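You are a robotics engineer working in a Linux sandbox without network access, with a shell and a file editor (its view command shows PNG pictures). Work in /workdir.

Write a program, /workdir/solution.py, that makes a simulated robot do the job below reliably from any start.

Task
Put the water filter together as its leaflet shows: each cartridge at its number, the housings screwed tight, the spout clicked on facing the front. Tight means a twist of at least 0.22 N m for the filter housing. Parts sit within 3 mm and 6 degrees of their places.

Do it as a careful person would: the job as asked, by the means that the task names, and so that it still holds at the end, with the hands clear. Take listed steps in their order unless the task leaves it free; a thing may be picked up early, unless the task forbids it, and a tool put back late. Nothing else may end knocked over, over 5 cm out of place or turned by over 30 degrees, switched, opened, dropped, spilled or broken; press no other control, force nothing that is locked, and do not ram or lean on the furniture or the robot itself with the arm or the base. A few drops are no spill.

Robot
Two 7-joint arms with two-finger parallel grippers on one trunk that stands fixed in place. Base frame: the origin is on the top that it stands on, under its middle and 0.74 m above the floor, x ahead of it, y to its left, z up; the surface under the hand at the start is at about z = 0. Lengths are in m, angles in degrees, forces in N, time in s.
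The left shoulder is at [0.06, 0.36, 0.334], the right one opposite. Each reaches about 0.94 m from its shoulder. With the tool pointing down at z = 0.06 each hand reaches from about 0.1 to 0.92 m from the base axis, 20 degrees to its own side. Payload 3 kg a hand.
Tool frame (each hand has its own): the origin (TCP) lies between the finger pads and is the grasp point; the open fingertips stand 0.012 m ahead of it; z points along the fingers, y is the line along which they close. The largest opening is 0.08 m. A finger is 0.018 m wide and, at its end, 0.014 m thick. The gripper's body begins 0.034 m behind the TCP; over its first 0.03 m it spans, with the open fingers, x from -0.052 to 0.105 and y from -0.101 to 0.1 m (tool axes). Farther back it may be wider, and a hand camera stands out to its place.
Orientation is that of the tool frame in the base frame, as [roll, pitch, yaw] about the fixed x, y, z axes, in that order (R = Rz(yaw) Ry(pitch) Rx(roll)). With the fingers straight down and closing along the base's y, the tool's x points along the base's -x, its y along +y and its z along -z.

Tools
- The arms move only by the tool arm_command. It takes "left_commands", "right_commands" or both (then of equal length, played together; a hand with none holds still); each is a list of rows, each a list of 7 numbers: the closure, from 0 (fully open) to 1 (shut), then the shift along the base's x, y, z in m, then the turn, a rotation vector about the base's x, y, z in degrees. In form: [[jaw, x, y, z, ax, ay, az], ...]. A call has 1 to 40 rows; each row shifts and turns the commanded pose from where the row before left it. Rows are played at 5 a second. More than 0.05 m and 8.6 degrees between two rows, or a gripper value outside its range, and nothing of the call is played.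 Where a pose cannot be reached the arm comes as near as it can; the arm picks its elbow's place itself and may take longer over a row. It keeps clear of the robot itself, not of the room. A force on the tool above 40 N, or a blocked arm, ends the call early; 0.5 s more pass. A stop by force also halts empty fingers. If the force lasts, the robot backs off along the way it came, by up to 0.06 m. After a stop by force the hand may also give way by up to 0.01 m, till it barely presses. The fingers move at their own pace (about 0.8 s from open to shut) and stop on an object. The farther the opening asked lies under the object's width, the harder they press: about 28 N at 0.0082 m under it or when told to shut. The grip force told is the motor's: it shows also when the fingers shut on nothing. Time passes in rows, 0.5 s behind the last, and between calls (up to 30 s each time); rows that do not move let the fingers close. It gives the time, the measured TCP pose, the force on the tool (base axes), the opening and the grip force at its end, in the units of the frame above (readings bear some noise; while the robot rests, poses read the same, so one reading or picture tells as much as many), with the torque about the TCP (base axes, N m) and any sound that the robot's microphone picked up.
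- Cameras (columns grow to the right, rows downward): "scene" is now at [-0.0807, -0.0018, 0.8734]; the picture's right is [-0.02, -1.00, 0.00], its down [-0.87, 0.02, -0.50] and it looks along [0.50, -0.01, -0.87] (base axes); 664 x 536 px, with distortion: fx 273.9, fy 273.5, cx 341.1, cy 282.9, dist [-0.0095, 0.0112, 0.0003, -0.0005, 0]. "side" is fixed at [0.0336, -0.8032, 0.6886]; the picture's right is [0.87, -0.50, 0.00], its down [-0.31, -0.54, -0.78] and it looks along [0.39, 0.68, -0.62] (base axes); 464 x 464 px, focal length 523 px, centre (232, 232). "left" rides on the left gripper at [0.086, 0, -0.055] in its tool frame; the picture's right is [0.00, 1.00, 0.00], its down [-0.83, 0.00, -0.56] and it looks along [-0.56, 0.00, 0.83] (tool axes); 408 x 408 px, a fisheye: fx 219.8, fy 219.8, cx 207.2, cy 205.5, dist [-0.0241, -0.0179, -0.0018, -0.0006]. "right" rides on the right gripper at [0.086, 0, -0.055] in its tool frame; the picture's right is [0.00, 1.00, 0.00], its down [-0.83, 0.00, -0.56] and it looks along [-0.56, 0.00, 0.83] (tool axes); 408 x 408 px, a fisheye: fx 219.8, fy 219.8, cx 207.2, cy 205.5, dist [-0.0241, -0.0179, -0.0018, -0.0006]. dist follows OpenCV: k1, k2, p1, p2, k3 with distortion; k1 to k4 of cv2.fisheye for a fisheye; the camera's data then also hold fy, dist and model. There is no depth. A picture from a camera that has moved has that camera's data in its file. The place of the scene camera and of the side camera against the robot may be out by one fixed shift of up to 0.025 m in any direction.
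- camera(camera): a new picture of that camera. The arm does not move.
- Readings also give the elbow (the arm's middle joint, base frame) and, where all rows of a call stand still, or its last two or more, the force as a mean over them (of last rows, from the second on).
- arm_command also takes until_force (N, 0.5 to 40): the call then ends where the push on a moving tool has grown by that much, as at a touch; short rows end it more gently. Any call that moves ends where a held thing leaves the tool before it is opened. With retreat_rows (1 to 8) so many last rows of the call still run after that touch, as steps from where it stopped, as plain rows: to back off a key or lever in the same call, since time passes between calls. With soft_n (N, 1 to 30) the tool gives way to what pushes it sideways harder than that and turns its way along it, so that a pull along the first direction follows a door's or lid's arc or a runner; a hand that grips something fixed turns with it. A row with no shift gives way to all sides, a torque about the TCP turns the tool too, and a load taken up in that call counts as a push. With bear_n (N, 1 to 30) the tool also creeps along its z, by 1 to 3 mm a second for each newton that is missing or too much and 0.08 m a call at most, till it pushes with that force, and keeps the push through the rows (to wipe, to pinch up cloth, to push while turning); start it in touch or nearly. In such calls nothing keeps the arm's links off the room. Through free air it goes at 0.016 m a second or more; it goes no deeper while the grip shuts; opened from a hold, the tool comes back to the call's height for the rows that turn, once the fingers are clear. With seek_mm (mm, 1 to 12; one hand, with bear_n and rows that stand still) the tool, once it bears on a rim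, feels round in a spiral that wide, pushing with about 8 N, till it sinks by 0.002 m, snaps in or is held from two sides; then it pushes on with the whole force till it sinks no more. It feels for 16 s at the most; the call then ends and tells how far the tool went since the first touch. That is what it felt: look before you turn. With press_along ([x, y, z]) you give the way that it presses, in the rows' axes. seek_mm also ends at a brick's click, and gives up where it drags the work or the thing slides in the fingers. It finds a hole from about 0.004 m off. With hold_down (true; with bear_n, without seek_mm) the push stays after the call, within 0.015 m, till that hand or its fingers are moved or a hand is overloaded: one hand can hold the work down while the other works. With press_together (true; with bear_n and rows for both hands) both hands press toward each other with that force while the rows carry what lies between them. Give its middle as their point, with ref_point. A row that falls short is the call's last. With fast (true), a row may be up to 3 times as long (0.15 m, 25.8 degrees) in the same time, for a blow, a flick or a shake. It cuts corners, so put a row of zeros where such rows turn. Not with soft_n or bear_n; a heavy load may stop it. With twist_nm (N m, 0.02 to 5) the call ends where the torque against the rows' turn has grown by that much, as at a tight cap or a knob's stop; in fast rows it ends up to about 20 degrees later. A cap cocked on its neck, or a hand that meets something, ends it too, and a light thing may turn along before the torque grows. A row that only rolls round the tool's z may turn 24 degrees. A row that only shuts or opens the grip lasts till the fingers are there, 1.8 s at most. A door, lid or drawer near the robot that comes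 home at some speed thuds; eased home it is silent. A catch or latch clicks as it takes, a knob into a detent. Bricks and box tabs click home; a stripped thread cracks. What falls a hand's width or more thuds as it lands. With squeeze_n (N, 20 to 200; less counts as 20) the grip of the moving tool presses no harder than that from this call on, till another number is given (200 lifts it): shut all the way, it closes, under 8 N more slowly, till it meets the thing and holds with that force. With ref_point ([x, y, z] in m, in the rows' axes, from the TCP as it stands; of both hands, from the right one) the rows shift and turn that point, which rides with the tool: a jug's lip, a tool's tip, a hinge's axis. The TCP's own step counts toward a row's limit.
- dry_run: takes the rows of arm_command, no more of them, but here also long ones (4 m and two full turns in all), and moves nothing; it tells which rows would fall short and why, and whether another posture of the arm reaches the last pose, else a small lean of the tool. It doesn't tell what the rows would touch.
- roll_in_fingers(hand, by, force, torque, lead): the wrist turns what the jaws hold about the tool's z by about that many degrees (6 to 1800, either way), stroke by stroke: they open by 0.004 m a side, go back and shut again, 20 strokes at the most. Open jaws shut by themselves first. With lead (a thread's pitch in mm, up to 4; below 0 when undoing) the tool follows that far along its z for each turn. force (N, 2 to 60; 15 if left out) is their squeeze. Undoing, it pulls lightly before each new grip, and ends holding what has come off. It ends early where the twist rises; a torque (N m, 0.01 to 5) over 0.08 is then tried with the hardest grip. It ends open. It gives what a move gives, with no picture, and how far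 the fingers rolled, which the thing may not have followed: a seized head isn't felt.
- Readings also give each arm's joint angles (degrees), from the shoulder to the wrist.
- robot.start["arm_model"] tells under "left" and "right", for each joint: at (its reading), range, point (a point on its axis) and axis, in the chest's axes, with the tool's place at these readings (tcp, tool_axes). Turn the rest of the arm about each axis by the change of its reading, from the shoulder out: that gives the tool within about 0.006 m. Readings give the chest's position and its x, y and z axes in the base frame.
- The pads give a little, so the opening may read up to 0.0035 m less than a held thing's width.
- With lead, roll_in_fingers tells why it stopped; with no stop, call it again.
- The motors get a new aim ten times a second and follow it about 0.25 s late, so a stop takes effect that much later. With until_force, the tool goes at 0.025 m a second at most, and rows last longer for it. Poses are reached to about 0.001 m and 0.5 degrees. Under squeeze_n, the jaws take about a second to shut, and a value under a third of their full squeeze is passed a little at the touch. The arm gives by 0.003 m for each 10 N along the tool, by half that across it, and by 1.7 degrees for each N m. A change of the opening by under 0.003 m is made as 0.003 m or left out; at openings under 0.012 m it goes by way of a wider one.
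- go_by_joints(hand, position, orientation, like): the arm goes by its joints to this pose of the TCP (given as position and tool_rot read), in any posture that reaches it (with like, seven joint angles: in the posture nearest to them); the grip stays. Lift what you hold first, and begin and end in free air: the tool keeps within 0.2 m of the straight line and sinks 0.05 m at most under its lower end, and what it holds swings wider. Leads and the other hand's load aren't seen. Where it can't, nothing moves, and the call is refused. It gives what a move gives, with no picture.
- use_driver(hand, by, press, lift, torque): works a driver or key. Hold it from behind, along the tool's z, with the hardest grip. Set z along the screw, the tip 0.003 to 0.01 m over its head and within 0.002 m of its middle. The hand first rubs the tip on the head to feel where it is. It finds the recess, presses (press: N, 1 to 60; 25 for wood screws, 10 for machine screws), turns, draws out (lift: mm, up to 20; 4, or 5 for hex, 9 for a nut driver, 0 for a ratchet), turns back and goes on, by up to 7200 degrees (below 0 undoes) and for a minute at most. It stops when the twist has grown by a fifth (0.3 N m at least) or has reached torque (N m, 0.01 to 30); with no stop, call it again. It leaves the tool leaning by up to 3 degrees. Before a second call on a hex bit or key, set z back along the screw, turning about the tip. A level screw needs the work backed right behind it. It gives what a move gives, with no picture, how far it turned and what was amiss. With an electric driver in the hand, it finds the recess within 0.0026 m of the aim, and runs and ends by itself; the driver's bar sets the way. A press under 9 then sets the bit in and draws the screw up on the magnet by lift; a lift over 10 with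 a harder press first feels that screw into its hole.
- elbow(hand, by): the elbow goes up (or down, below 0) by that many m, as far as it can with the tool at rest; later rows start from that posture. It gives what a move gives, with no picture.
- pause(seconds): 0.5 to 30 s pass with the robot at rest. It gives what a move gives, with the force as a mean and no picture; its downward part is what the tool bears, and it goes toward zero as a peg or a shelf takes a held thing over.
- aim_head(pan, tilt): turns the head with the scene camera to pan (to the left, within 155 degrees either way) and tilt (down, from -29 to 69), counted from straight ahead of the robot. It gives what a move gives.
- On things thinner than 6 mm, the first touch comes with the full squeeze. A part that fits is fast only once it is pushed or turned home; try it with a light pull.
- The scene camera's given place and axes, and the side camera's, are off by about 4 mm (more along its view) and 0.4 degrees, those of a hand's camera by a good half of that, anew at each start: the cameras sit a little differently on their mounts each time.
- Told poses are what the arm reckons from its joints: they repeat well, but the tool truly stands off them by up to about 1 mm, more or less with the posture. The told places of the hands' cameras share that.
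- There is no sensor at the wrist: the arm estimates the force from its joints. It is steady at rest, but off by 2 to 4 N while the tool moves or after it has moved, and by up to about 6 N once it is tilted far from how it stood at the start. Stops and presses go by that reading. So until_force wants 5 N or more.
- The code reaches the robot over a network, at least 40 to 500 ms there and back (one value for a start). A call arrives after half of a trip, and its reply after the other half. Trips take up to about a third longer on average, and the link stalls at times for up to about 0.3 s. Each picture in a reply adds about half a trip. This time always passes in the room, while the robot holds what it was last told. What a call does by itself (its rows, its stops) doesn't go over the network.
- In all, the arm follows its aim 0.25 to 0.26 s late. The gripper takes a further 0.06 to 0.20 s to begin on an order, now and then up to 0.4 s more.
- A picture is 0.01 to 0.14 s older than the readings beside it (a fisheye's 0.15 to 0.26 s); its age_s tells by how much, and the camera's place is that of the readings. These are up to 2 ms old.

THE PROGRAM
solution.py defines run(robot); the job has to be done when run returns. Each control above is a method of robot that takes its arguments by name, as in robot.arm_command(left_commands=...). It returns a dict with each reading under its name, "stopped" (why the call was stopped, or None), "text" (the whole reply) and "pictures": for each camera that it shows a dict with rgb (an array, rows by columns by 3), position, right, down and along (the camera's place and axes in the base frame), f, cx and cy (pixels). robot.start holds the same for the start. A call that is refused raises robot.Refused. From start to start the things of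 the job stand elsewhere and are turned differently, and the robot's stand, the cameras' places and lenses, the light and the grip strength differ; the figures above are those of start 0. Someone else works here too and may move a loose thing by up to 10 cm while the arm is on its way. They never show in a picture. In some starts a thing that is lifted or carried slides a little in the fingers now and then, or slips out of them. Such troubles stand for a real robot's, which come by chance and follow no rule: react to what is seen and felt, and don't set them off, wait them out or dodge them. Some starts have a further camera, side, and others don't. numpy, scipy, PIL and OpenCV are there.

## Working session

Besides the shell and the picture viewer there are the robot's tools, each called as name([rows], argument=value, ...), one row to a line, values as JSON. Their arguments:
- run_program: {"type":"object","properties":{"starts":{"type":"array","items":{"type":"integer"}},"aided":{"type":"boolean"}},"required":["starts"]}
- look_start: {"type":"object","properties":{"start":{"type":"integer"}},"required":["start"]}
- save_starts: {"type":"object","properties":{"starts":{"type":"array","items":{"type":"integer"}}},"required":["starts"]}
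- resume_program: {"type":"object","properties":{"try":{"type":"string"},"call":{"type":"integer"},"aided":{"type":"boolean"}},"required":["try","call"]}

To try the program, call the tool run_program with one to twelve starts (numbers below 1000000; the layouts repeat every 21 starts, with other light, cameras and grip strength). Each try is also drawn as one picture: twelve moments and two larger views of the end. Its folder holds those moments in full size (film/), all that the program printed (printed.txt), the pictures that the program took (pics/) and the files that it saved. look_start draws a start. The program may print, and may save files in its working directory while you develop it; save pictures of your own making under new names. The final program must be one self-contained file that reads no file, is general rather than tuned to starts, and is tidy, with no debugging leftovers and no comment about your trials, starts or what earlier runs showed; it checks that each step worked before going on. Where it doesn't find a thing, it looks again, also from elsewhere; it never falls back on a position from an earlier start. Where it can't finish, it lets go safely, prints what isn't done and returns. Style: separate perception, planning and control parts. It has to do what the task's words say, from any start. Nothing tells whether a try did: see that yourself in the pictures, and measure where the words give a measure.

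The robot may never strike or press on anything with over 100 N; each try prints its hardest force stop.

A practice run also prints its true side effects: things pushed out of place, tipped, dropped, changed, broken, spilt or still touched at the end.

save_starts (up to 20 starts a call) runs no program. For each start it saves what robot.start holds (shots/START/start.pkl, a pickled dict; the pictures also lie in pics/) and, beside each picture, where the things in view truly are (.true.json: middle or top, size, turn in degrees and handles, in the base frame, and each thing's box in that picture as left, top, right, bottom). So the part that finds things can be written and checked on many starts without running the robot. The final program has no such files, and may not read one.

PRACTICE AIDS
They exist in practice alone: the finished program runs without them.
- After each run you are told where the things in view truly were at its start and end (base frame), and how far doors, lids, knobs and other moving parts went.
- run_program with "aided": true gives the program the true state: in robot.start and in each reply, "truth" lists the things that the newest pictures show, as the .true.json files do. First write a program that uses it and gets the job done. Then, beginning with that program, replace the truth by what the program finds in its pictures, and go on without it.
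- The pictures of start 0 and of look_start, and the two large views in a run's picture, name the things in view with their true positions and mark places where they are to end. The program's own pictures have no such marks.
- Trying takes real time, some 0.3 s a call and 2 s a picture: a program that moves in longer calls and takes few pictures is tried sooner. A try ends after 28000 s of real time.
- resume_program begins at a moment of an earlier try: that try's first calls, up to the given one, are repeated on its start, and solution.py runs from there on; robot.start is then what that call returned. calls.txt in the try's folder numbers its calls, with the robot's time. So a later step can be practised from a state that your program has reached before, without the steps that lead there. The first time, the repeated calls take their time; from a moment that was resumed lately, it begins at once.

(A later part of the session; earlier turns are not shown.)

```bash
cd /workdir && sed -n 150,185p src/e_planning.py; cat src/f_control.py
```

```text
    """What one arm has to keep clear of while the other stands still, and the ways through it."""

    def __init__(self, hand, arms, postures, things, caution=1.0):
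        other = HANDS[hand == "left"]
        self.hand, self.arm, self.now, self.things, self.caution = hand, arms[hand], postures[hand], things, caution
        self.pedestals = [self.arm.pedestal, arms[other].pedestal]
        middles, self.other_radii = arms[other].placed_balls(postures[other], COARSE_HAND)
        self.other_middles = middles[0]
        self.random = np.random.default_rng(0)

    def room_gap(self, middles, radii):
        """The least distance from the things for each set of balls."""
        gaps = np.full(middles.shape[:2], 0.06)
        low = middles[..., 2] - radii < 0.33
        if low.any() and self.things:
            distances = np.min([thing.distance(middles[low]) for thing in self.things], axis=0)
            gaps[low] = distances - np.broadcast_to(radii, low.shape)[low]
        return gaps.min(1)

    def robot_slack(self, middles, radii):
        """By how much each posture keeps the distances that the robot wants from itself."""
        def between(first, second, second_radii):
            squares = length(first)[..., None] ** 2 + length(second)[..., None, :] ** 2 \
                - 2 * first @ np.swapaxes(second, -1, -2)
            return (np.sqrt(np.maximum(squares, 0)) - second_radii).min(-1)

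        links = len(self.arm.balls)
        outer, hand = slice(21, None), slice(links, None)
        slack = [nearest_surface(self.pedestals, middles[:, 10:]) - radii[10:] - 0.043 * self.caution,
                 nearest_surface(POST, middles[:, 10:]) - radii[10:] - 0.015,
                 between(middles[:, 10:], self.other_middles, self.other_radii) - radii[10:] - 0.085 * self.caution,
                 between(middles[:, outer], middles[:, :10], radii[:10]) - radii[outer] - 0.005,
                 between(middles[:, hand], middles[:, :21], radii[:21]) - radii[hand] - 0.025 * self.caution,
                 middles[:, 5:25, 2] - radii[5:25] - 0.06,
                 WALLS - np.abs(middles[:, 10:, :2]).max(-1) - radii[10:]]
        return np.concatenate(slack, axis=1).min(1)
# ======================================================================================
# Control
# ======================================================================================

FULL_OPENING = 0.08
ROW_TURN, ROW_ROLL, MOST_ROWS = 8.0, 20.0, 40
BRISK, STEADY, CREEP = 0.025, 0.012, 0.002
LONGEST_HOP = 75.0
SQUEEZE, RING_SQUEEZE = 40, 20


class Link:
    """Passes calls on to the robot and keeps its latest readings."""

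    def __init__(self, robot):
        self.robot, self.reading, self.sounds = robot, robot.start, ""

    def call(self, control, **arguments):
        try:
            reply = getattr(self.robot, control)(**arguments)
        except self.robot.Refused as refusal:
            raise Setback(f"{control} was refused: {refusal}") from refusal
        if "left_position" in reply:
            self.reading = reply
            self.sounds += reply.get("heard") or ""
        return reply


class Hand:
    """One arm with its gripper: the readings and the elementary moves. `load` is what it holds, in the tool's frame."""

    def __init__(self, name, link):
        self.name, self.link, self.arm = name, link, Arm(name, link.reading)
        self.closure = float(np.clip(1 - self.gap / FULL_OPENING, 0, 1))
        self.load = None

    def read(self, quantity):
        return np.array(self.link.reading[f"{self.name}_{quantity}"])

    @property
    def pose(self):
        return frame(self.read("position"), Rotation.from_euler("xyz", self.read("tool_rot"), degrees=True).as_matrix())

    @property
    def joints(self):
        return self.read("joint angles")

    @property
    def gap(self):
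        return float(self.read("finger_gap"))

    @property
    def carried(self):
        return Thing(self.load.kind, self.pose @ self.load.pose)

    def grips(self, kind):
        return 0.5 * grip_width(kind) < self.gap < grip_width(kind) + 0.004

    def body(self):
        """Balls that cover the arm as it stands."""
        middles, radii = self.arm.placed_balls(self.joints, np.zeros((0, 4)))
        gripper = np.vstack([HAND_BALLS, finger_balls(self.gap)])
        return np.vstack([np.c_[middles[0], radii], np.c_[carry(self.pose, gripper[:, :3]), gripper[:, 3]],
                          STAND_BALLS + (*self.arm.shoulder[:2], 0, 0)])

    def rows(self, steps):
        return {f"{self.name}_commands": [[self.closure, *map(float, step)] for step in steps]}

    def play(self, steps, **options):
        """Plays the steps and tells why they were stopped, if they were."""
        for first in range(0, len(steps), MOST_ROWS):
            reply = self.link.call("arm_command", **self.rows(steps[first:first + MOST_ROWS]), **options)
            if reply["stopped"]:
                return reply["stopped"]
        return None

    def steps_to(self, goal, pace):
        step = step_between(self.pose, goal)
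        count = int(max(length(step[:3]) / pace, length(step[3:]) / ROW_TURN)) + 1
        return [step / count] * count

    def can_reach(self, *goals):
        """Whether the robot itself finds the straight ways through these poses open."""
        steps = [step_between(start, goal) for start, goal in zip((self.pose,) + goals, goals)]
        return "every row is in reach" in self.link.call("dry_run", **self.rows(steps))["text"]

    def glide(self, goal, pace=STEADY, **options):
        """A straight move through free air."""
        stop = self.play(self.steps_to(goal, pace), **options)
        if stop:
            raise Setback(f"the {self.name} hand was stopped: {stop}")
        if length(self.pose[:3, 3] - goal[:3, 3]) > 0.012:
            raise Setback(f"the {self.name} hand fell short")

    def settle(self, goal, point=np.zeros(3), tolerance=0.0008, tries=4):
        """Corrects what is left after a move, until a point of the tool's frame is where it should be."""
        for _ in range(tries):
            step = step_between(self.pose, goal)
            if length(carry(goal, point) - carry(self.pose, point)) < tolerance and length(step[3:]) < 0.6:
                return
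            self.play(self.steps_to(stepped(self.pose, 0.8 * step), 2 * CREEP))

    def feel_down(self, depth, force, pace=CREEP):
        """Creeps down and tells whether the push rose to that force."""
        return bool(self.play(self.steps_to(shift(0, 0, -depth) @ self.pose, pace), until_force=force))

    def roll(self, degrees, sink=0.0, pace=ROW_ROLL, **options):
        """Turns the tool about its own z and tells why that was stopped, if it was."""
        count = int(abs(degrees) / pace) + 1
        return self.play([np.r_[-sink * Z, degrees * self.pose[:3, 2]] / count] * count, **options)

    def rolled_since(self, pose, joints):
        """How far the tool has turned about its own z since it had that pose and posture."""
        by_wrist = self.arm.roll_sense * (self.joints[6] - joints[6])
        return by_wrist + (step_between(pose, self.pose)[3:] @ pose[:3, 2] - by_wrist + 180) % 360 - 180

    def wait(self, rows=1, **options):
        return self.play([np.zeros(6)] * rows, **options)

    def open_to(self, opening):
        self.closure, self.load = float(np.clip(1 - opening / FULL_OPENING, 0, 1)), None
        if abs(self.gap - opening) > 0.001:
            self.wait()

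    def clamp(self, squeeze):
        self.closure = 1.0
        self.wait(squeeze_n=squeeze)

    def hop(self, joints, splits=2):
        """A straight move of the joints, in shorter parts where it is long or the robot refuses it."""
        if effort(self.joints, joints) <= LONGEST_HOP:
            goal = self.arm.tool_poses(joints)[0]
            try:
                reply = self.link.call("go_by_joints", hand=self.name, position=goal[:3, 3].tolist(), like=joints.tolist(),
                                       orientation=Rotation.from_matrix(goal[:3, :3]).as_euler("xyz", degrees=True).tolist())
            except Setback:
                if not splits:
                    raise
                splits -= 1
            else:
                if reply["stopped"]:
                    raise Setback(f"the {self.name} arm was stopped: {reply['stopped']}")
                return
        self.hop((self.joints + joints) / 2, splits)
        self.hop(joints, splits)

    def withdraw(self):
        """Rises clear of the table: straight up with a load, else back along the fingers."""
        if self.load:
            way = (CARRYING_HEIGHT - self.carried.pose[2, 3]) * Z
        else:
            way = back_way(self.pose, max(LIFT + PAD_TIP - self.pose[2, 3], 0.07 * (self.pose[2, 3] < 0.16)))
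        if way[2] > 0.01:
            self.glide(shift(way) @ self.pose, BRISK)

    def tool_for(self, target):
        """The tool pose that brings the load to the target; a round load keeps its spin."""
        if self.load.kind.symmetric:
            axis = self.carried.pose[:3, 2]
            upright = turn(unit(np.cross(axis, Z)), angle_between(axis, Z)) @ self.carried.pose
            target = frame(target[:3, 3], upright[:3, :3])
        return target @ inverse(self.load.pose)


class Crew:
    """Both hands at the table: looking, travelling, picking up and putting down."""

    def __init__(self, robot):
        self.link = Link(robot)
        self.hands = {name: Hand(name, self.link) for name in HANDS}
        self.cameras = {name: Camera(robot.start["pictures"][name]) for name in HANDS}
        self.scene = Scene()
        self.planner = Planner(self.scene, self.hands)
        self.calibrated, self.surveys = set(), 0
        self.hand, self.reach = self.hands["left"], None

    def held(self):
        return [hand.carried for hand in self.hands.values() if hand.load]

    def look(self, ignored=()):
        picture = self.link.call("camera", camera=self.hand.name)["pictures"][self.hand.name]
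        body = np.vstack([hand.body() for hand in self.hands.values()] + [POST_BALLS, *map(load_balls, ignored)])
        return View(picture, self.cameras[self.hand.name], body, self.scene.things() + self.held())

    def move_arm(self, name, joints):
        hand = self.hands[name]
        if effort(hand.joints, joints) > 3:
            for posture in self.planner.route(name, joints):
                hand.hop(posture)

    def park(self, name):
        if effort(self.hands[name].joints, self.planner.parking[name]) > 15:
            self.move_arm(name, self.planner.parking[name])

    def travel(self, name, joints):
        """Makes that hand the one at work, with the other out of its way, and brings it to a posture."""
        self.park(HANDS[name == "left"])
        self.hand = self.hands[name]
        self.move_arm(name, joints)

    def begin(self, reach):
        """Goes to the start of a reach and makes sure that the arm can go on from there."""
        if not reach:
            raise Setback("there is no way for a hand to get there")
        self.reach = reach
        self.travel(reach.hand, reach.joints)
        if not self.hand.can_reach(reach.tool):
            raise Setback(f"the {reach.hand} arm cannot make its reach")

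    def view_from(self, name, tool):
        """Views from a tool pose: one, or none if the arm cannot get there."""
        reach = self.planner.best(name, bare_reaches([(tool, 0)], FULL_OPENING, 0.01), CAUTIONS[1])
        if not reach:
            return []
        self.travel(name, reach.joints)
        return [self.look(ignored=self.held())]

    def survey(self):
        """Looks over the whole table, from other places each time."""
        self.surveys += 1
        views = []
        for side, name in (0.42, "right"), (0.42, "left"), (0.13, "left"), (0.13, "right"):
            views += self.view_from(name, lookout(name, side, self.surveys - 1))
            if side < 0.2 and name not in self.calibrated:
                self.scene.find_fixtures(views)
                for tool in base_lookouts(self.scene.base, self.hands[name].arm):
                    views += self.view_from(name, tool)
                self.scene.calibrate(self.cameras[name], [view for view in views if view.camera is self.cameras[name]])
                self.calibrated.add(name)
        self.scene.find_parts(views, [thing.kind for thing in self.held()])

    def follow_part(self, reach):
        """Looks at the part ahead of the hand and corrects the reach for it."""
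        view, part, before = self.look(), reach.part, reach.part.pose
        self.scene.track(part, view)
        self.scene.track_neighbours(part.middle, view)
        step = step_between(reach.tool, part.pose @ inverse(before) @ reach.tool)
        if length(step[:3]) > 0.015 or length(step[3:]) > 15:
            self.reach = None
            raise Setback(f"the {part.kind.name} has moved")
        reach.tool = stepped(reach.tool, step)
        if not self.planner.is_clear(reach):
            raise Setback(f"there is no room around the {part.kind.name}")

    def pick_up(self, reach):
        hand, part = self.hands[reach.hand], reach.part
        hand.open_to(grip_opening(part.kind))
        self.begin(reach)
        self.follow_part(reach)
        hand.glide(shift(back_way(reach.tool, 0.04)) @ reach.tool)
        self.follow_part(reach)
        if part.kind is RING:
            self.straddle_wall(reach.tool)
        else:
            hand.glide(reach.tool, 0.005, until_force=9)
            hand.settle(reach.tool, tolerance=0.001)
        in_hand = inverse(hand.pose) @ part.pose
        hand.clamp(RING_SQUEEZE if part.kind is RING else SQUEEZE)
        if not hand.grips(part.kind):
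            hand.open_to(grip_opening(part.kind))
            raise Setback(f"the fingers missed the {part.kind.name}")
        self.scene.loose.remove(part)
        hand.load = Thing(part.kind, shift(0, (inverse(reach.grip.tool) - in_hand)[1] @ (*part.kind.middle, 1), 0) @ in_hand)
        hand.glide(shift(reach.way_out) @ hand.pose, 0.016)
        self.check_load(self.look())

    def straddle_wall(self, tool):
        """Brings the fingertips down on both sides of a ring's wall, to just above what the ring lies on."""
        hand, above = self.hand, shift(0, 0, 0.007) @ tool
        hand.glide(above, 0.006)
        hand.settle(above, tolerance=0.0007)
        hand.feel_down(0.012, 5, 0.001)
        if abs(hand.pose[2, 3] - tool[2, 3]) > 0.003:
            raise Setback("the fingers did not get down beside the ring")
        hand.settle(frame((*tool[:2, 3], hand.pose[2, 3] + 0.0008), tool[:3, :3]))

    def check_load(self, view):
        """Makes sure that the part is still held, and finds how it lies in the fingers by now."""
        hand = self.hand
        if not hand.grips(hand.load.kind):
            raise Lost(f"the {hand.load.kind.name} has left the fingers")
        hand.load = find_in_hand(hand.load, hand.pose, view) or hand.load

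    def set_down(self, reach):
        """Stands the held part up on the table."""
        self.begin(reach)
        hand, view, kind = self.hand, self.look(), self.hand.load.kind
        self.check_load(view)
        self.scene.track_neighbours(reach.target[:3, 3], view, self.held())
        if nearest_surface(self.scene.things(), carry(reach.target, kind.skin)).min() < 0.005:
            raise Setback("the free spot has been taken")
        hand.glide(hand.tool_for(shift(0, 0, 0.01) @ reach.target))
        hand.feel_down(0.014, 6)
        if hand.carried.pose[2, 3] > 0.004:
            raise Setback(f"the {kind.name} did not reach the table")
        spot = shift(hand.carried.pose[:3, 3] * (1, 1, 0))
        self.scene.loose.append(Thing(kind, spot if kind.symmetric else spot @ frame(0 * Z, reach.target[:3, :3])))
        hand.open_to(grip_opening(kind))
        hand.withdraw()

    def recover(self):
        """Gets the hand at work into the clear after a setback, and tells whether it has lost its load."""
        hand = self.hand
        if self.reach:
            self.planner.failed.append(self.reach)
        self.reach, loaded = None, bool(hand.load)
        for _ in range(2):
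            if hand.load and not hand.grips(hand.load.kind):
                hand.load = None
            with contextlib.suppress(Setback):
                hand.withdraw()
        return loaded and not hand.load
```

```bash
cd /workdir && cat src/g_job.py dev/wrap.py
```

```text
# ======================================================================================
# The job
# ======================================================================================

ATTEMPTS = 10
PUSH = 32
TIGHT = 0.4
MOST_TURN = 1500
HEIGHT_TOLERANCE, PLACE_TOLERANCE = 0.0018, 0.003


class Assembly:
    """Fills the seats one after the other, in the leaflet's order."""

    def __init__(self, robot):
        self.crew = Crew(robot)
        self.scene, self.planner = self.crew.scene, self.crew.planner
        self.done, self.in_doubt = [], True

    def carry_out(self):
        for hand in self.crew.hands.values():
            hand.glide(shift(0, 0, max(0.38 - hand.pose[2, 3], 0)) @ hand.pose, BRISK)
        for seat in SEATS:
            self.complete(seat)
            self.done.append(seat)

    def complete(self, seat):
        for attempt in range(1, ATTEMPTS + 1):
            try:
                if self.in_doubt:
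                    self.crew.survey()
                    self.in_doubt = False
                if seat not in self.scene.filled:
                    self.bring(seat)
                self.secure(seat)
                return
            except Setback as setback:
                print(f"{seat.name}: {setback}")
                dropped = self.crew.recover()
                self.in_doubt |= dropped or isinstance(setback, Lost) or attempt % 3 == 0
        raise Setback(f"{seat.name} could not be fitted")

    def bring(self, seat):
        """Gets a part onto its seat, by way of the table where one grip does not serve or a neighbour is in the way."""
        crew = self.crew
        for _ in range(5):
            if not crew.hand.load:
                crew.pick_up(self.planner.next_pick(seat))
            reach, seated = self.planner.next_place(crew.hand.name, seat)
            if seated:
                return self.insert(seat, reach)
            crew.set_down(reach)
        raise Setback("the part could not be got into a grip that serves")

    def insert(self, seat, reach):
        crew = self.crew
        crew.begin(reach)
        hand, crew.link.sounds = crew.hand, ""
        for clearance in (0.02, 0.0005 if seat.kind is RING else 0.004):
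            view = crew.look()
            crew.check_load(view)
            self.scene.track_base(view, crew.held())
            above = hand.tool_for(shift(0, 0, seat.entry + clearance) @ self.scene.place_of(seat))
            hand.glide(above, STEADY if clearance > 0.01 else 0.005)
        hand.settle(above, hand.load.pose[:3, 3], 0.0005, tries=12)
        if seat.kind is RING:
            hand.open_to(0.0095)
        else:
            self.lower(seat)
            hand.open_to(grip_opening(seat.kind))
        self.scene.filled.append(seat)
        hand.withdraw()

    def lower(self, seat):
        """Lowers the held part until it bears, feeling round where it catches on a rim, and pushes it home."""
        hand = self.crew.hand
        rest = self.scene.place_of(seat)[2, 3] + THREAD_LENGTH * (seat.kind is HOUSING)

        def height():
            return hand.carried.pose[2, 3] - rest

        for _ in range(3):
            if height() > seat.entry - 0.008:
                hand.feel_down(height() - seat.entry + 0.012, 9)
            if 0.012 < height() < seat.entry - 0.008:
                hand.feel_down(height() - 0.008, 12, 0.005)
            if height() < 0.012 and height() < seat.entry - 0.003:
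                hand.feel_down(height() + 0.003, 9)
                break
            hand.wait(5, bear_n=12, seek_mm=4, press_along=[0, 0, -1])
        if not hand.grips(seat.kind):
            raise Setback("the part has left the fingers")
        if height() > min(0.012, seat.entry - 0.003):
            raise Setback("the part does not go on")
        if seat.kind is not HOUSING:
            hand.feel_down(height() + 0.012, PUSH - 9)

    def inspect(self, seat):
        """The part on a seat, with its pose in the seat's frame."""
        crew, middle = self.crew, carry(self.scene.place_of(seat), seat.kind.middle)
        ahead = carry(inverse(crew.hand.pose), middle)
        if length(ahead[:2]) > 0.06 or not 0 < ahead[2] < 0.22:
            tools = [(shift(middle + 0.09 * Z) @ spin @ pointing_down(0), 0) for spin in SPINS]
            crew.begin(self.planner.best_at_any_caution(HANDS, lambda: bare_reaches(tools, FULL_OPENING, 0.05)))
        view = crew.look()
        self.scene.track_base(view)
        part = self.scene.inspect(seat, view)
        if not part:
            self.give_up(seat)
        return part

    def secure(self, seat):
        """Checks a part that has been let go on its seat, and works on it until it is home."""
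        {RING: self.flatten, HOUSING: self.tighten, SPOUT: self.click_on}.get(seat.kind, self.press)(seat)

    def give_up(self, seat):
        self.scene.filled.remove(seat)
        raise Lost("the part is not on its seat")

    def flatten(self, seat):
        ring = self.inspect(seat)
        for attempt in range(5):
            down = self.smooth(seat, ring, wipe=ring.lean > 14 and attempt % 3 < 2)
            ring = self.inspect(seat)
            if down and ring.lean < 4.5:
                return
        raise Setback("the ring does not lie flat")

    def smooth(self, seat, ring, wipe):
        """Pushes a cocked ring down with a finger on either side of the neck, one of them over its raised side.

        Where that side is caught on the neck's rim, the finger first wipes it outward. Tells whether both got down.
        """
        crew, place, wide = self.crew, self.scene.place_of(seat), 0.0455
        raised = heading(-(place @ ring.pose)[:2, 2])
        tools = [(shift(place[:3, 3] + 0.042 * Z) @ pointing_down(raised + 90 + half + off), 4 * abs(off))
                 for half in (0, 180) for off in (0, 15, -15, 30, -30)]
        crew.begin(self.planner.best_at_any_caution(HANDS, lambda: bare_reaches(tools, wide, 0.08)))
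        hand, above = crew.hand, crew.reach.tool
        hand.open_to(0.036 if wipe else wide)
        hand.glide(above)
        hand.settle(above)
        if wipe:
            hand.feel_down(0.013, 6)
            hand.play([np.r_[-0.001 * Z, 0, 0, 0]])
            hand.open_to(wide)
        for stroke in range(8):
            depth = hand.pose[2, 3] - place[2, 3] - 0.0185
            if depth < 0.0015:
                break
            twist = step_between(hand.pose, above @ turn(Z, 12 * (-1) ** stroke))[3:] @ hand.pose[:3, 2]
            hand.roll(twist, min(depth, 0.006), 5, until_force=14)
        hand.withdraw()
        return depth < 0.0015

    def gauge(self, seat, push):
        """By how much a part stands too high, felt with the shut fingertips; a high one is first pushed down."""
        crew, top = self.crew, carry(self.scene.place_of(seat), seat.kind.height * Z)
        hover = min(seat.entry, 0.016) + 0.004
        tools = [(shift(top + hover * Z) @ spin @ pointing_down(0) @ shift(0, 0, -PAD_TIP), 0) for spin in SPINS]
        reach = self.planner.best_at_any_caution(HANDS, lambda: bare_reaches(tools, 0.0, 0.03))
        crew.begin(reach)
        hand = crew.hand
        hand.open_to(0.0)
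        hand.glide(reach.tool, 0.005, until_force=9)
        touched = hand.feel_down(hover + 0.005, 7)
        if touched and (push or hand.pose[2, 3] - PAD_TIP - top[2] > HEIGHT_TOLERANCE):
            hand.feel_down(0.03, 33)
        excess = hand.pose[2, 3] - PAD_TIP - top[2]
        hand.withdraw()
        if not touched or excess < -0.0035:
            self.give_up(seat)
        return excess

    def press(self, seat):
        if self.gauge(seat, push=False) > PLACE_TOLERANCE:
            raise Setback("the part does not go home")

    def click_on(self, seat):
        if self.gauge(seat, push="snap" not in self.crew.link.sounds) > HEIGHT_TOLERANCE:
            raise Setback("the spout does not click on")
        if abs(heading(self.inspect(seat).pose[:2, 0])) > 6:
            raise Setback("the spout does not face the front")

    def tighten(self, seat):
        tight = self.screw(seat)
        if self.gauge(seat, push=False) > HEIGHT_TOLERANCE or not tight:
            raise Setback("the housing is not down and tight")

    def screw(self, seat):
        """Screws a housing down stroke by stroke, and tells whether it came to a stop that bore the twist."""
        crew, opening = self.crew, grip_width(HOUSING) + 0.011
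        grip_point = carry(seat.pose, (HOUSING.height - 0.01) * Z)
        reach, stroke = self.planner.screwing(carry(self.scene.base.pose, grip_point), opening)
        crew.begin(reach)
        hand = crew.hand
        hand.open_to(opening)
        hand.glide(shift(0, 0, 0.035) @ reach.tool)
        self.scene.track_base(crew.look())
        tool = frame(carry(self.scene.base.pose, grip_point), reach.tool[:3, :3])
        hand.glide(tool, 0.005, until_force=9)
        turned, tight = 0, False
        while turned < MOST_TURN:
            hand.settle(tool)
            hand.clamp(SQUEEZE)
            if not hand.grips(HOUSING):
                hand.open_to(opening)
                raise Setback("the fingers missed the housing")
            start = hand.pose, hand.joints
            stopped = hand.roll(stroke, THREAD_PITCH * stroke / 360, 15, twist_nm=TIGHT)
            tight = stopped and all(hand.roll(16, pace=2, twist_nm=TIGHT) for _ in range(2))
            hand.open_to(opening)
            if tight:
                break
            turned += max(hand.rolled_since(*start), 45)
            hand.roll(-hand.rolled_since(*start), hand.pose[2, 3] - tool[2, 3])
        hand.withdraw()
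        return tight

    def finish(self):
        """Puts down whatever is still held and clears the table of both arms."""
        crew = self.crew
        for _ in range(3):
            try:
                if crew.hand.load:
                    crew.set_down(self.planner.next_place(crew.hand.name, None)[0])
                for name in (crew.hand.name,) + HANDS:
                    crew.park(name)
                return
            except Setback as setback:
                print(f"Clearing up: {setback}")
                crew.recover()


def run(robot):
    assembly = Assembly(robot)
    try:
        assembly.carry_out()
    except Setback as setback:
        print(f"Stopped: {setback}")
    assembly.finish()
    left = [seat.name for seat in SEATS if seat not in assembly.done]
    print("Not done: " + ", ".join(left) if left else "The water filter is put together.")


# ---------------------------------------------------------------- development wrapper
import pickle, time, builtins, traceback, sys
np.set_printoptions(precision=1, suppress=True, linewidth=200)
_S = dict(t=0.0, truth={}, depth=0, log=None, record=[])
def print(*a, **k):
    builtins.print('%6.1f' % _S['t'], ' ' * _S['depth'], *a, file=_S['log'], flush=True)
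_NAMES = {'ring': 'sealing', 'cartridge 1': 'sediment', 'cartridge 2': 'carbon', 'cartridge 3': 'block', 'cap': 'end cap', 'housing': 'housing', 'spout': 'spout', 'base': 'base', 'rest': 'rest', 'leaflet': 'leaflet'}
def _centre(t):
    if t.kind is SPOUT: return carry(t.pose, np.array([-0.0245, 0, 0.0315]))
    if t.kind is BASE: return carry(t.pose, np.array([0, -0.0152, 0.03]))
    return t.middle
def _vs(t):
    c = [x for x in _S['truth'] if _NAMES[t.kind.name] in x['name']]
    s = '%s at %s lean %.1f' % (t.kind.name, _centre(t) * 1e3, t.lean) + ('' if t.kind.symmetric else ' yaw %.1f' % heading(t.pose[:2, 0]))
    if not c: return s
    x = min(c, key=lambda x: length(np.array(x['centre']) - _centre(t)))
    return s + ' | err %s true tilt %s' % ((_centre(t) - x['centre']) * 1e3, x['tilt']) + ('' if t.kind.symmetric else ' yaw %s' % ((x['yaw'] + 270) % 360 - 180))
class _Recorder:
    def __init__(s, robot):
        s._r = robot; s.Refused = robot.Refused; s.start = {k: v for k, v in robot.start.items() if k != 'truth'}
        _S['truth'] = robot.start.get('truth') or []; _S['record'].append(('start', None, robot.start))
    def __getattr__(s, name):
        def call(**k):
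            try: rep = getattr(s._r, name)(**k)
            except s.Refused as e:
                _S['record'].append((name, k, str(e))); print('!! refused', name, e); raise
            _S['record'].append((name, k, rep)); _S['t'] = rep.get('time_s', _S['t'])
            if rep.get('truth'): _S['truth'] = rep['truth']
            h = k.get('hand') or k.get('camera') or ('left' if 'left_commands' in k else 'right')
            ex = {a: v for a, v in rep.items() if not a.startswith(('stop', 'left_', 'right_', 'chest', 'head', 'left j', 'right j')) and a not in ('text', 'truth', 'pictures', 'time_s', 'arm_model') and v is not None}
            if name == 'dry_run':
                if 'every row is in reach' not in rep['text']: print('!! dry', rep['text'][:300])
            elif name == 'camera': print('. #%d cam' % (len(_S['record']) - 1), h[0])
            else:
                rows = k.get(h + '_commands'); opts = {a: v for a, v in k.items() if a not in ('hand', 'position', 'like', 'orientation', h + '_commands')}
                d = '' if rows is None else '%d x %s' % (len(rows), np.sum(rows, 0)[1:] * [1e3, 1e3, 1e3, 1, 1, 1])
                print('. #%d' % (len(_S['record']) - 1), name[:3], h[0], d, opts or '', '->', np.array(rep[h + '_position']) * 1e3, np.array(rep[h + '_tool_rot']), 'F', np.array(rep[h + '_ft_force']), 'Mz', rep[h + '_moment'][2], 'gap %.1f' % (rep[h + '_finger_gap'] * 1e3), rep[h + '_grip_force'], ('STOP ' + rep['stopped'][:110]) if rep['stopped'] else '', ex or '')
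            return {a: v for a, v in rep.items() if a != 'truth'}
        return call
def _short(a):
    if isinstance(a, Seat): return a.name
    if isinstance(a, Thing): return _vs(a)
    if isinstance(a, Reach): return '<%s %s tilt %.0f yaw %.0f cost %.0f q %s>' % (a.hand, a.tool[:3, 3] * 1e3, angle_between(-a.tool[:3, 2], Z) * np.sign(a.tool[2, 0] + 1e-9), heading(-a.tool[:2, 0]), a.cost, None if a.joints is None else a.joints.round())
    if isinstance(a, tuple): return ' '.join(_short(x) for x in a)
    if isinstance(a, (str, bool, int, float, np.integer)): return str(a)
    return ''
def _trace(cls, name, after=None):
    f = getattr(cls, name)
    def g(self, *a, **k):
        t0 = time.process_time()
        if not after: print('>', name, _short(a[:1] if name in ('smooth', 'press') else a))
        _S['depth'] += 1; _S['stack'].append(name + ' ' + (a[0].name if a and isinstance(a[0], Seat) else a[0].part.kind.name if a and isinstance(a[0], Reach) and a[0].part else ''))
        try: r = f(self, *a, **k)
        finally: _S['depth'] -= 1; _S['stack'].pop()
        if after: print('=', name, after(self, a, r), '(%.1fs)' % (time.process_time() - t0))
        return r
    setattr(cls, name, g)
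for _c, _ns in ((Assembly, 'complete insert lower secure smooth screw finish'), (Crew, 'survey pick_up set_down recover')):
    for _n in _ns.split(): _trace(_c, _n)
for _n in ('next_pick', 'next_place', 'screwing'): _trace(Planner, _n, lambda s, a, r: _short(r))
_trace(Scene, 'find_parts', lambda s, a, r: '\n' + '\n'.join('          ' + _vs(t) for t in [s.base] + s.fixtures + s.loose))
_trace(Assembly, 'gauge', lambda s, a, r: '%.1f' % (r * 1e3))
_trace(Scene, 'calibrate', lambda s, a, r: str(a[0].error * [1e3, 1e3, 1e3, 10, 10, 10]))
_trace(Scene, 'track', lambda s, a, r: _vs(a[0]))
_trace(Scene, 'track_base', lambda s, a, r: _vs(s.base))
_trace(Scene, 'inspect', lambda s, a, r: 'None' if r is None else 'off %s ' % ((r.middle - r.kind.middle) * 1e3) + _vs(Thing(r.kind, s.place_of(a[0]) @ r.pose)))
_trace(Crew, 'check_load', lambda s, a, r: 'in tool %s %s ' % (s.hand.load.middle * 1e3, np.degrees(s.hand.load.pose[:2, 2])) + _vs(s.hand.carried))
_S['looks'] = []; _S['stack'] = []
_look = Crew.look
def _look2(s, ignored=()):
    v = _look(s, ignored); pack = lambda ts: [(t.kind.name, t.pose.copy()) for t in ts]
    _S['looks'].append(dict(index=len(_S['record']) - 1, hand=s.hand.name, tool=s.hand.pose, body=np.vstack([h.body() for h in s.hands.values()] + [POST_BALLS, *map(load_balls, ignored)]),
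        error=s.cameras[s.hand.name].error.copy(), base=pack([s.scene.base] if s.scene.base else []), fixtures=pack(s.scene.fixtures), loose=pack(s.scene.loose), held=pack(s.held()),
        filled=[SEATS.index(x) for x in s.scene.filled], stack=list(_S['stack']), survey=s.surveys, readings={k: v for k, v in s.link.reading.items() if k.startswith(HANDS)}))
    return v
Crew.look = _look2
_run = run
def run(robot):
    _S['log'] = _S['log'] or open('log.txt', 'w')
    try: _run(_Recorder(robot))
    except BaseException: print(traceback.format_exc())
    finally:
        if _S['log'] is not sys.stdout: pickle.dump((_S['record'], _S['looks']), open('record.pkl', 'wb'))
```

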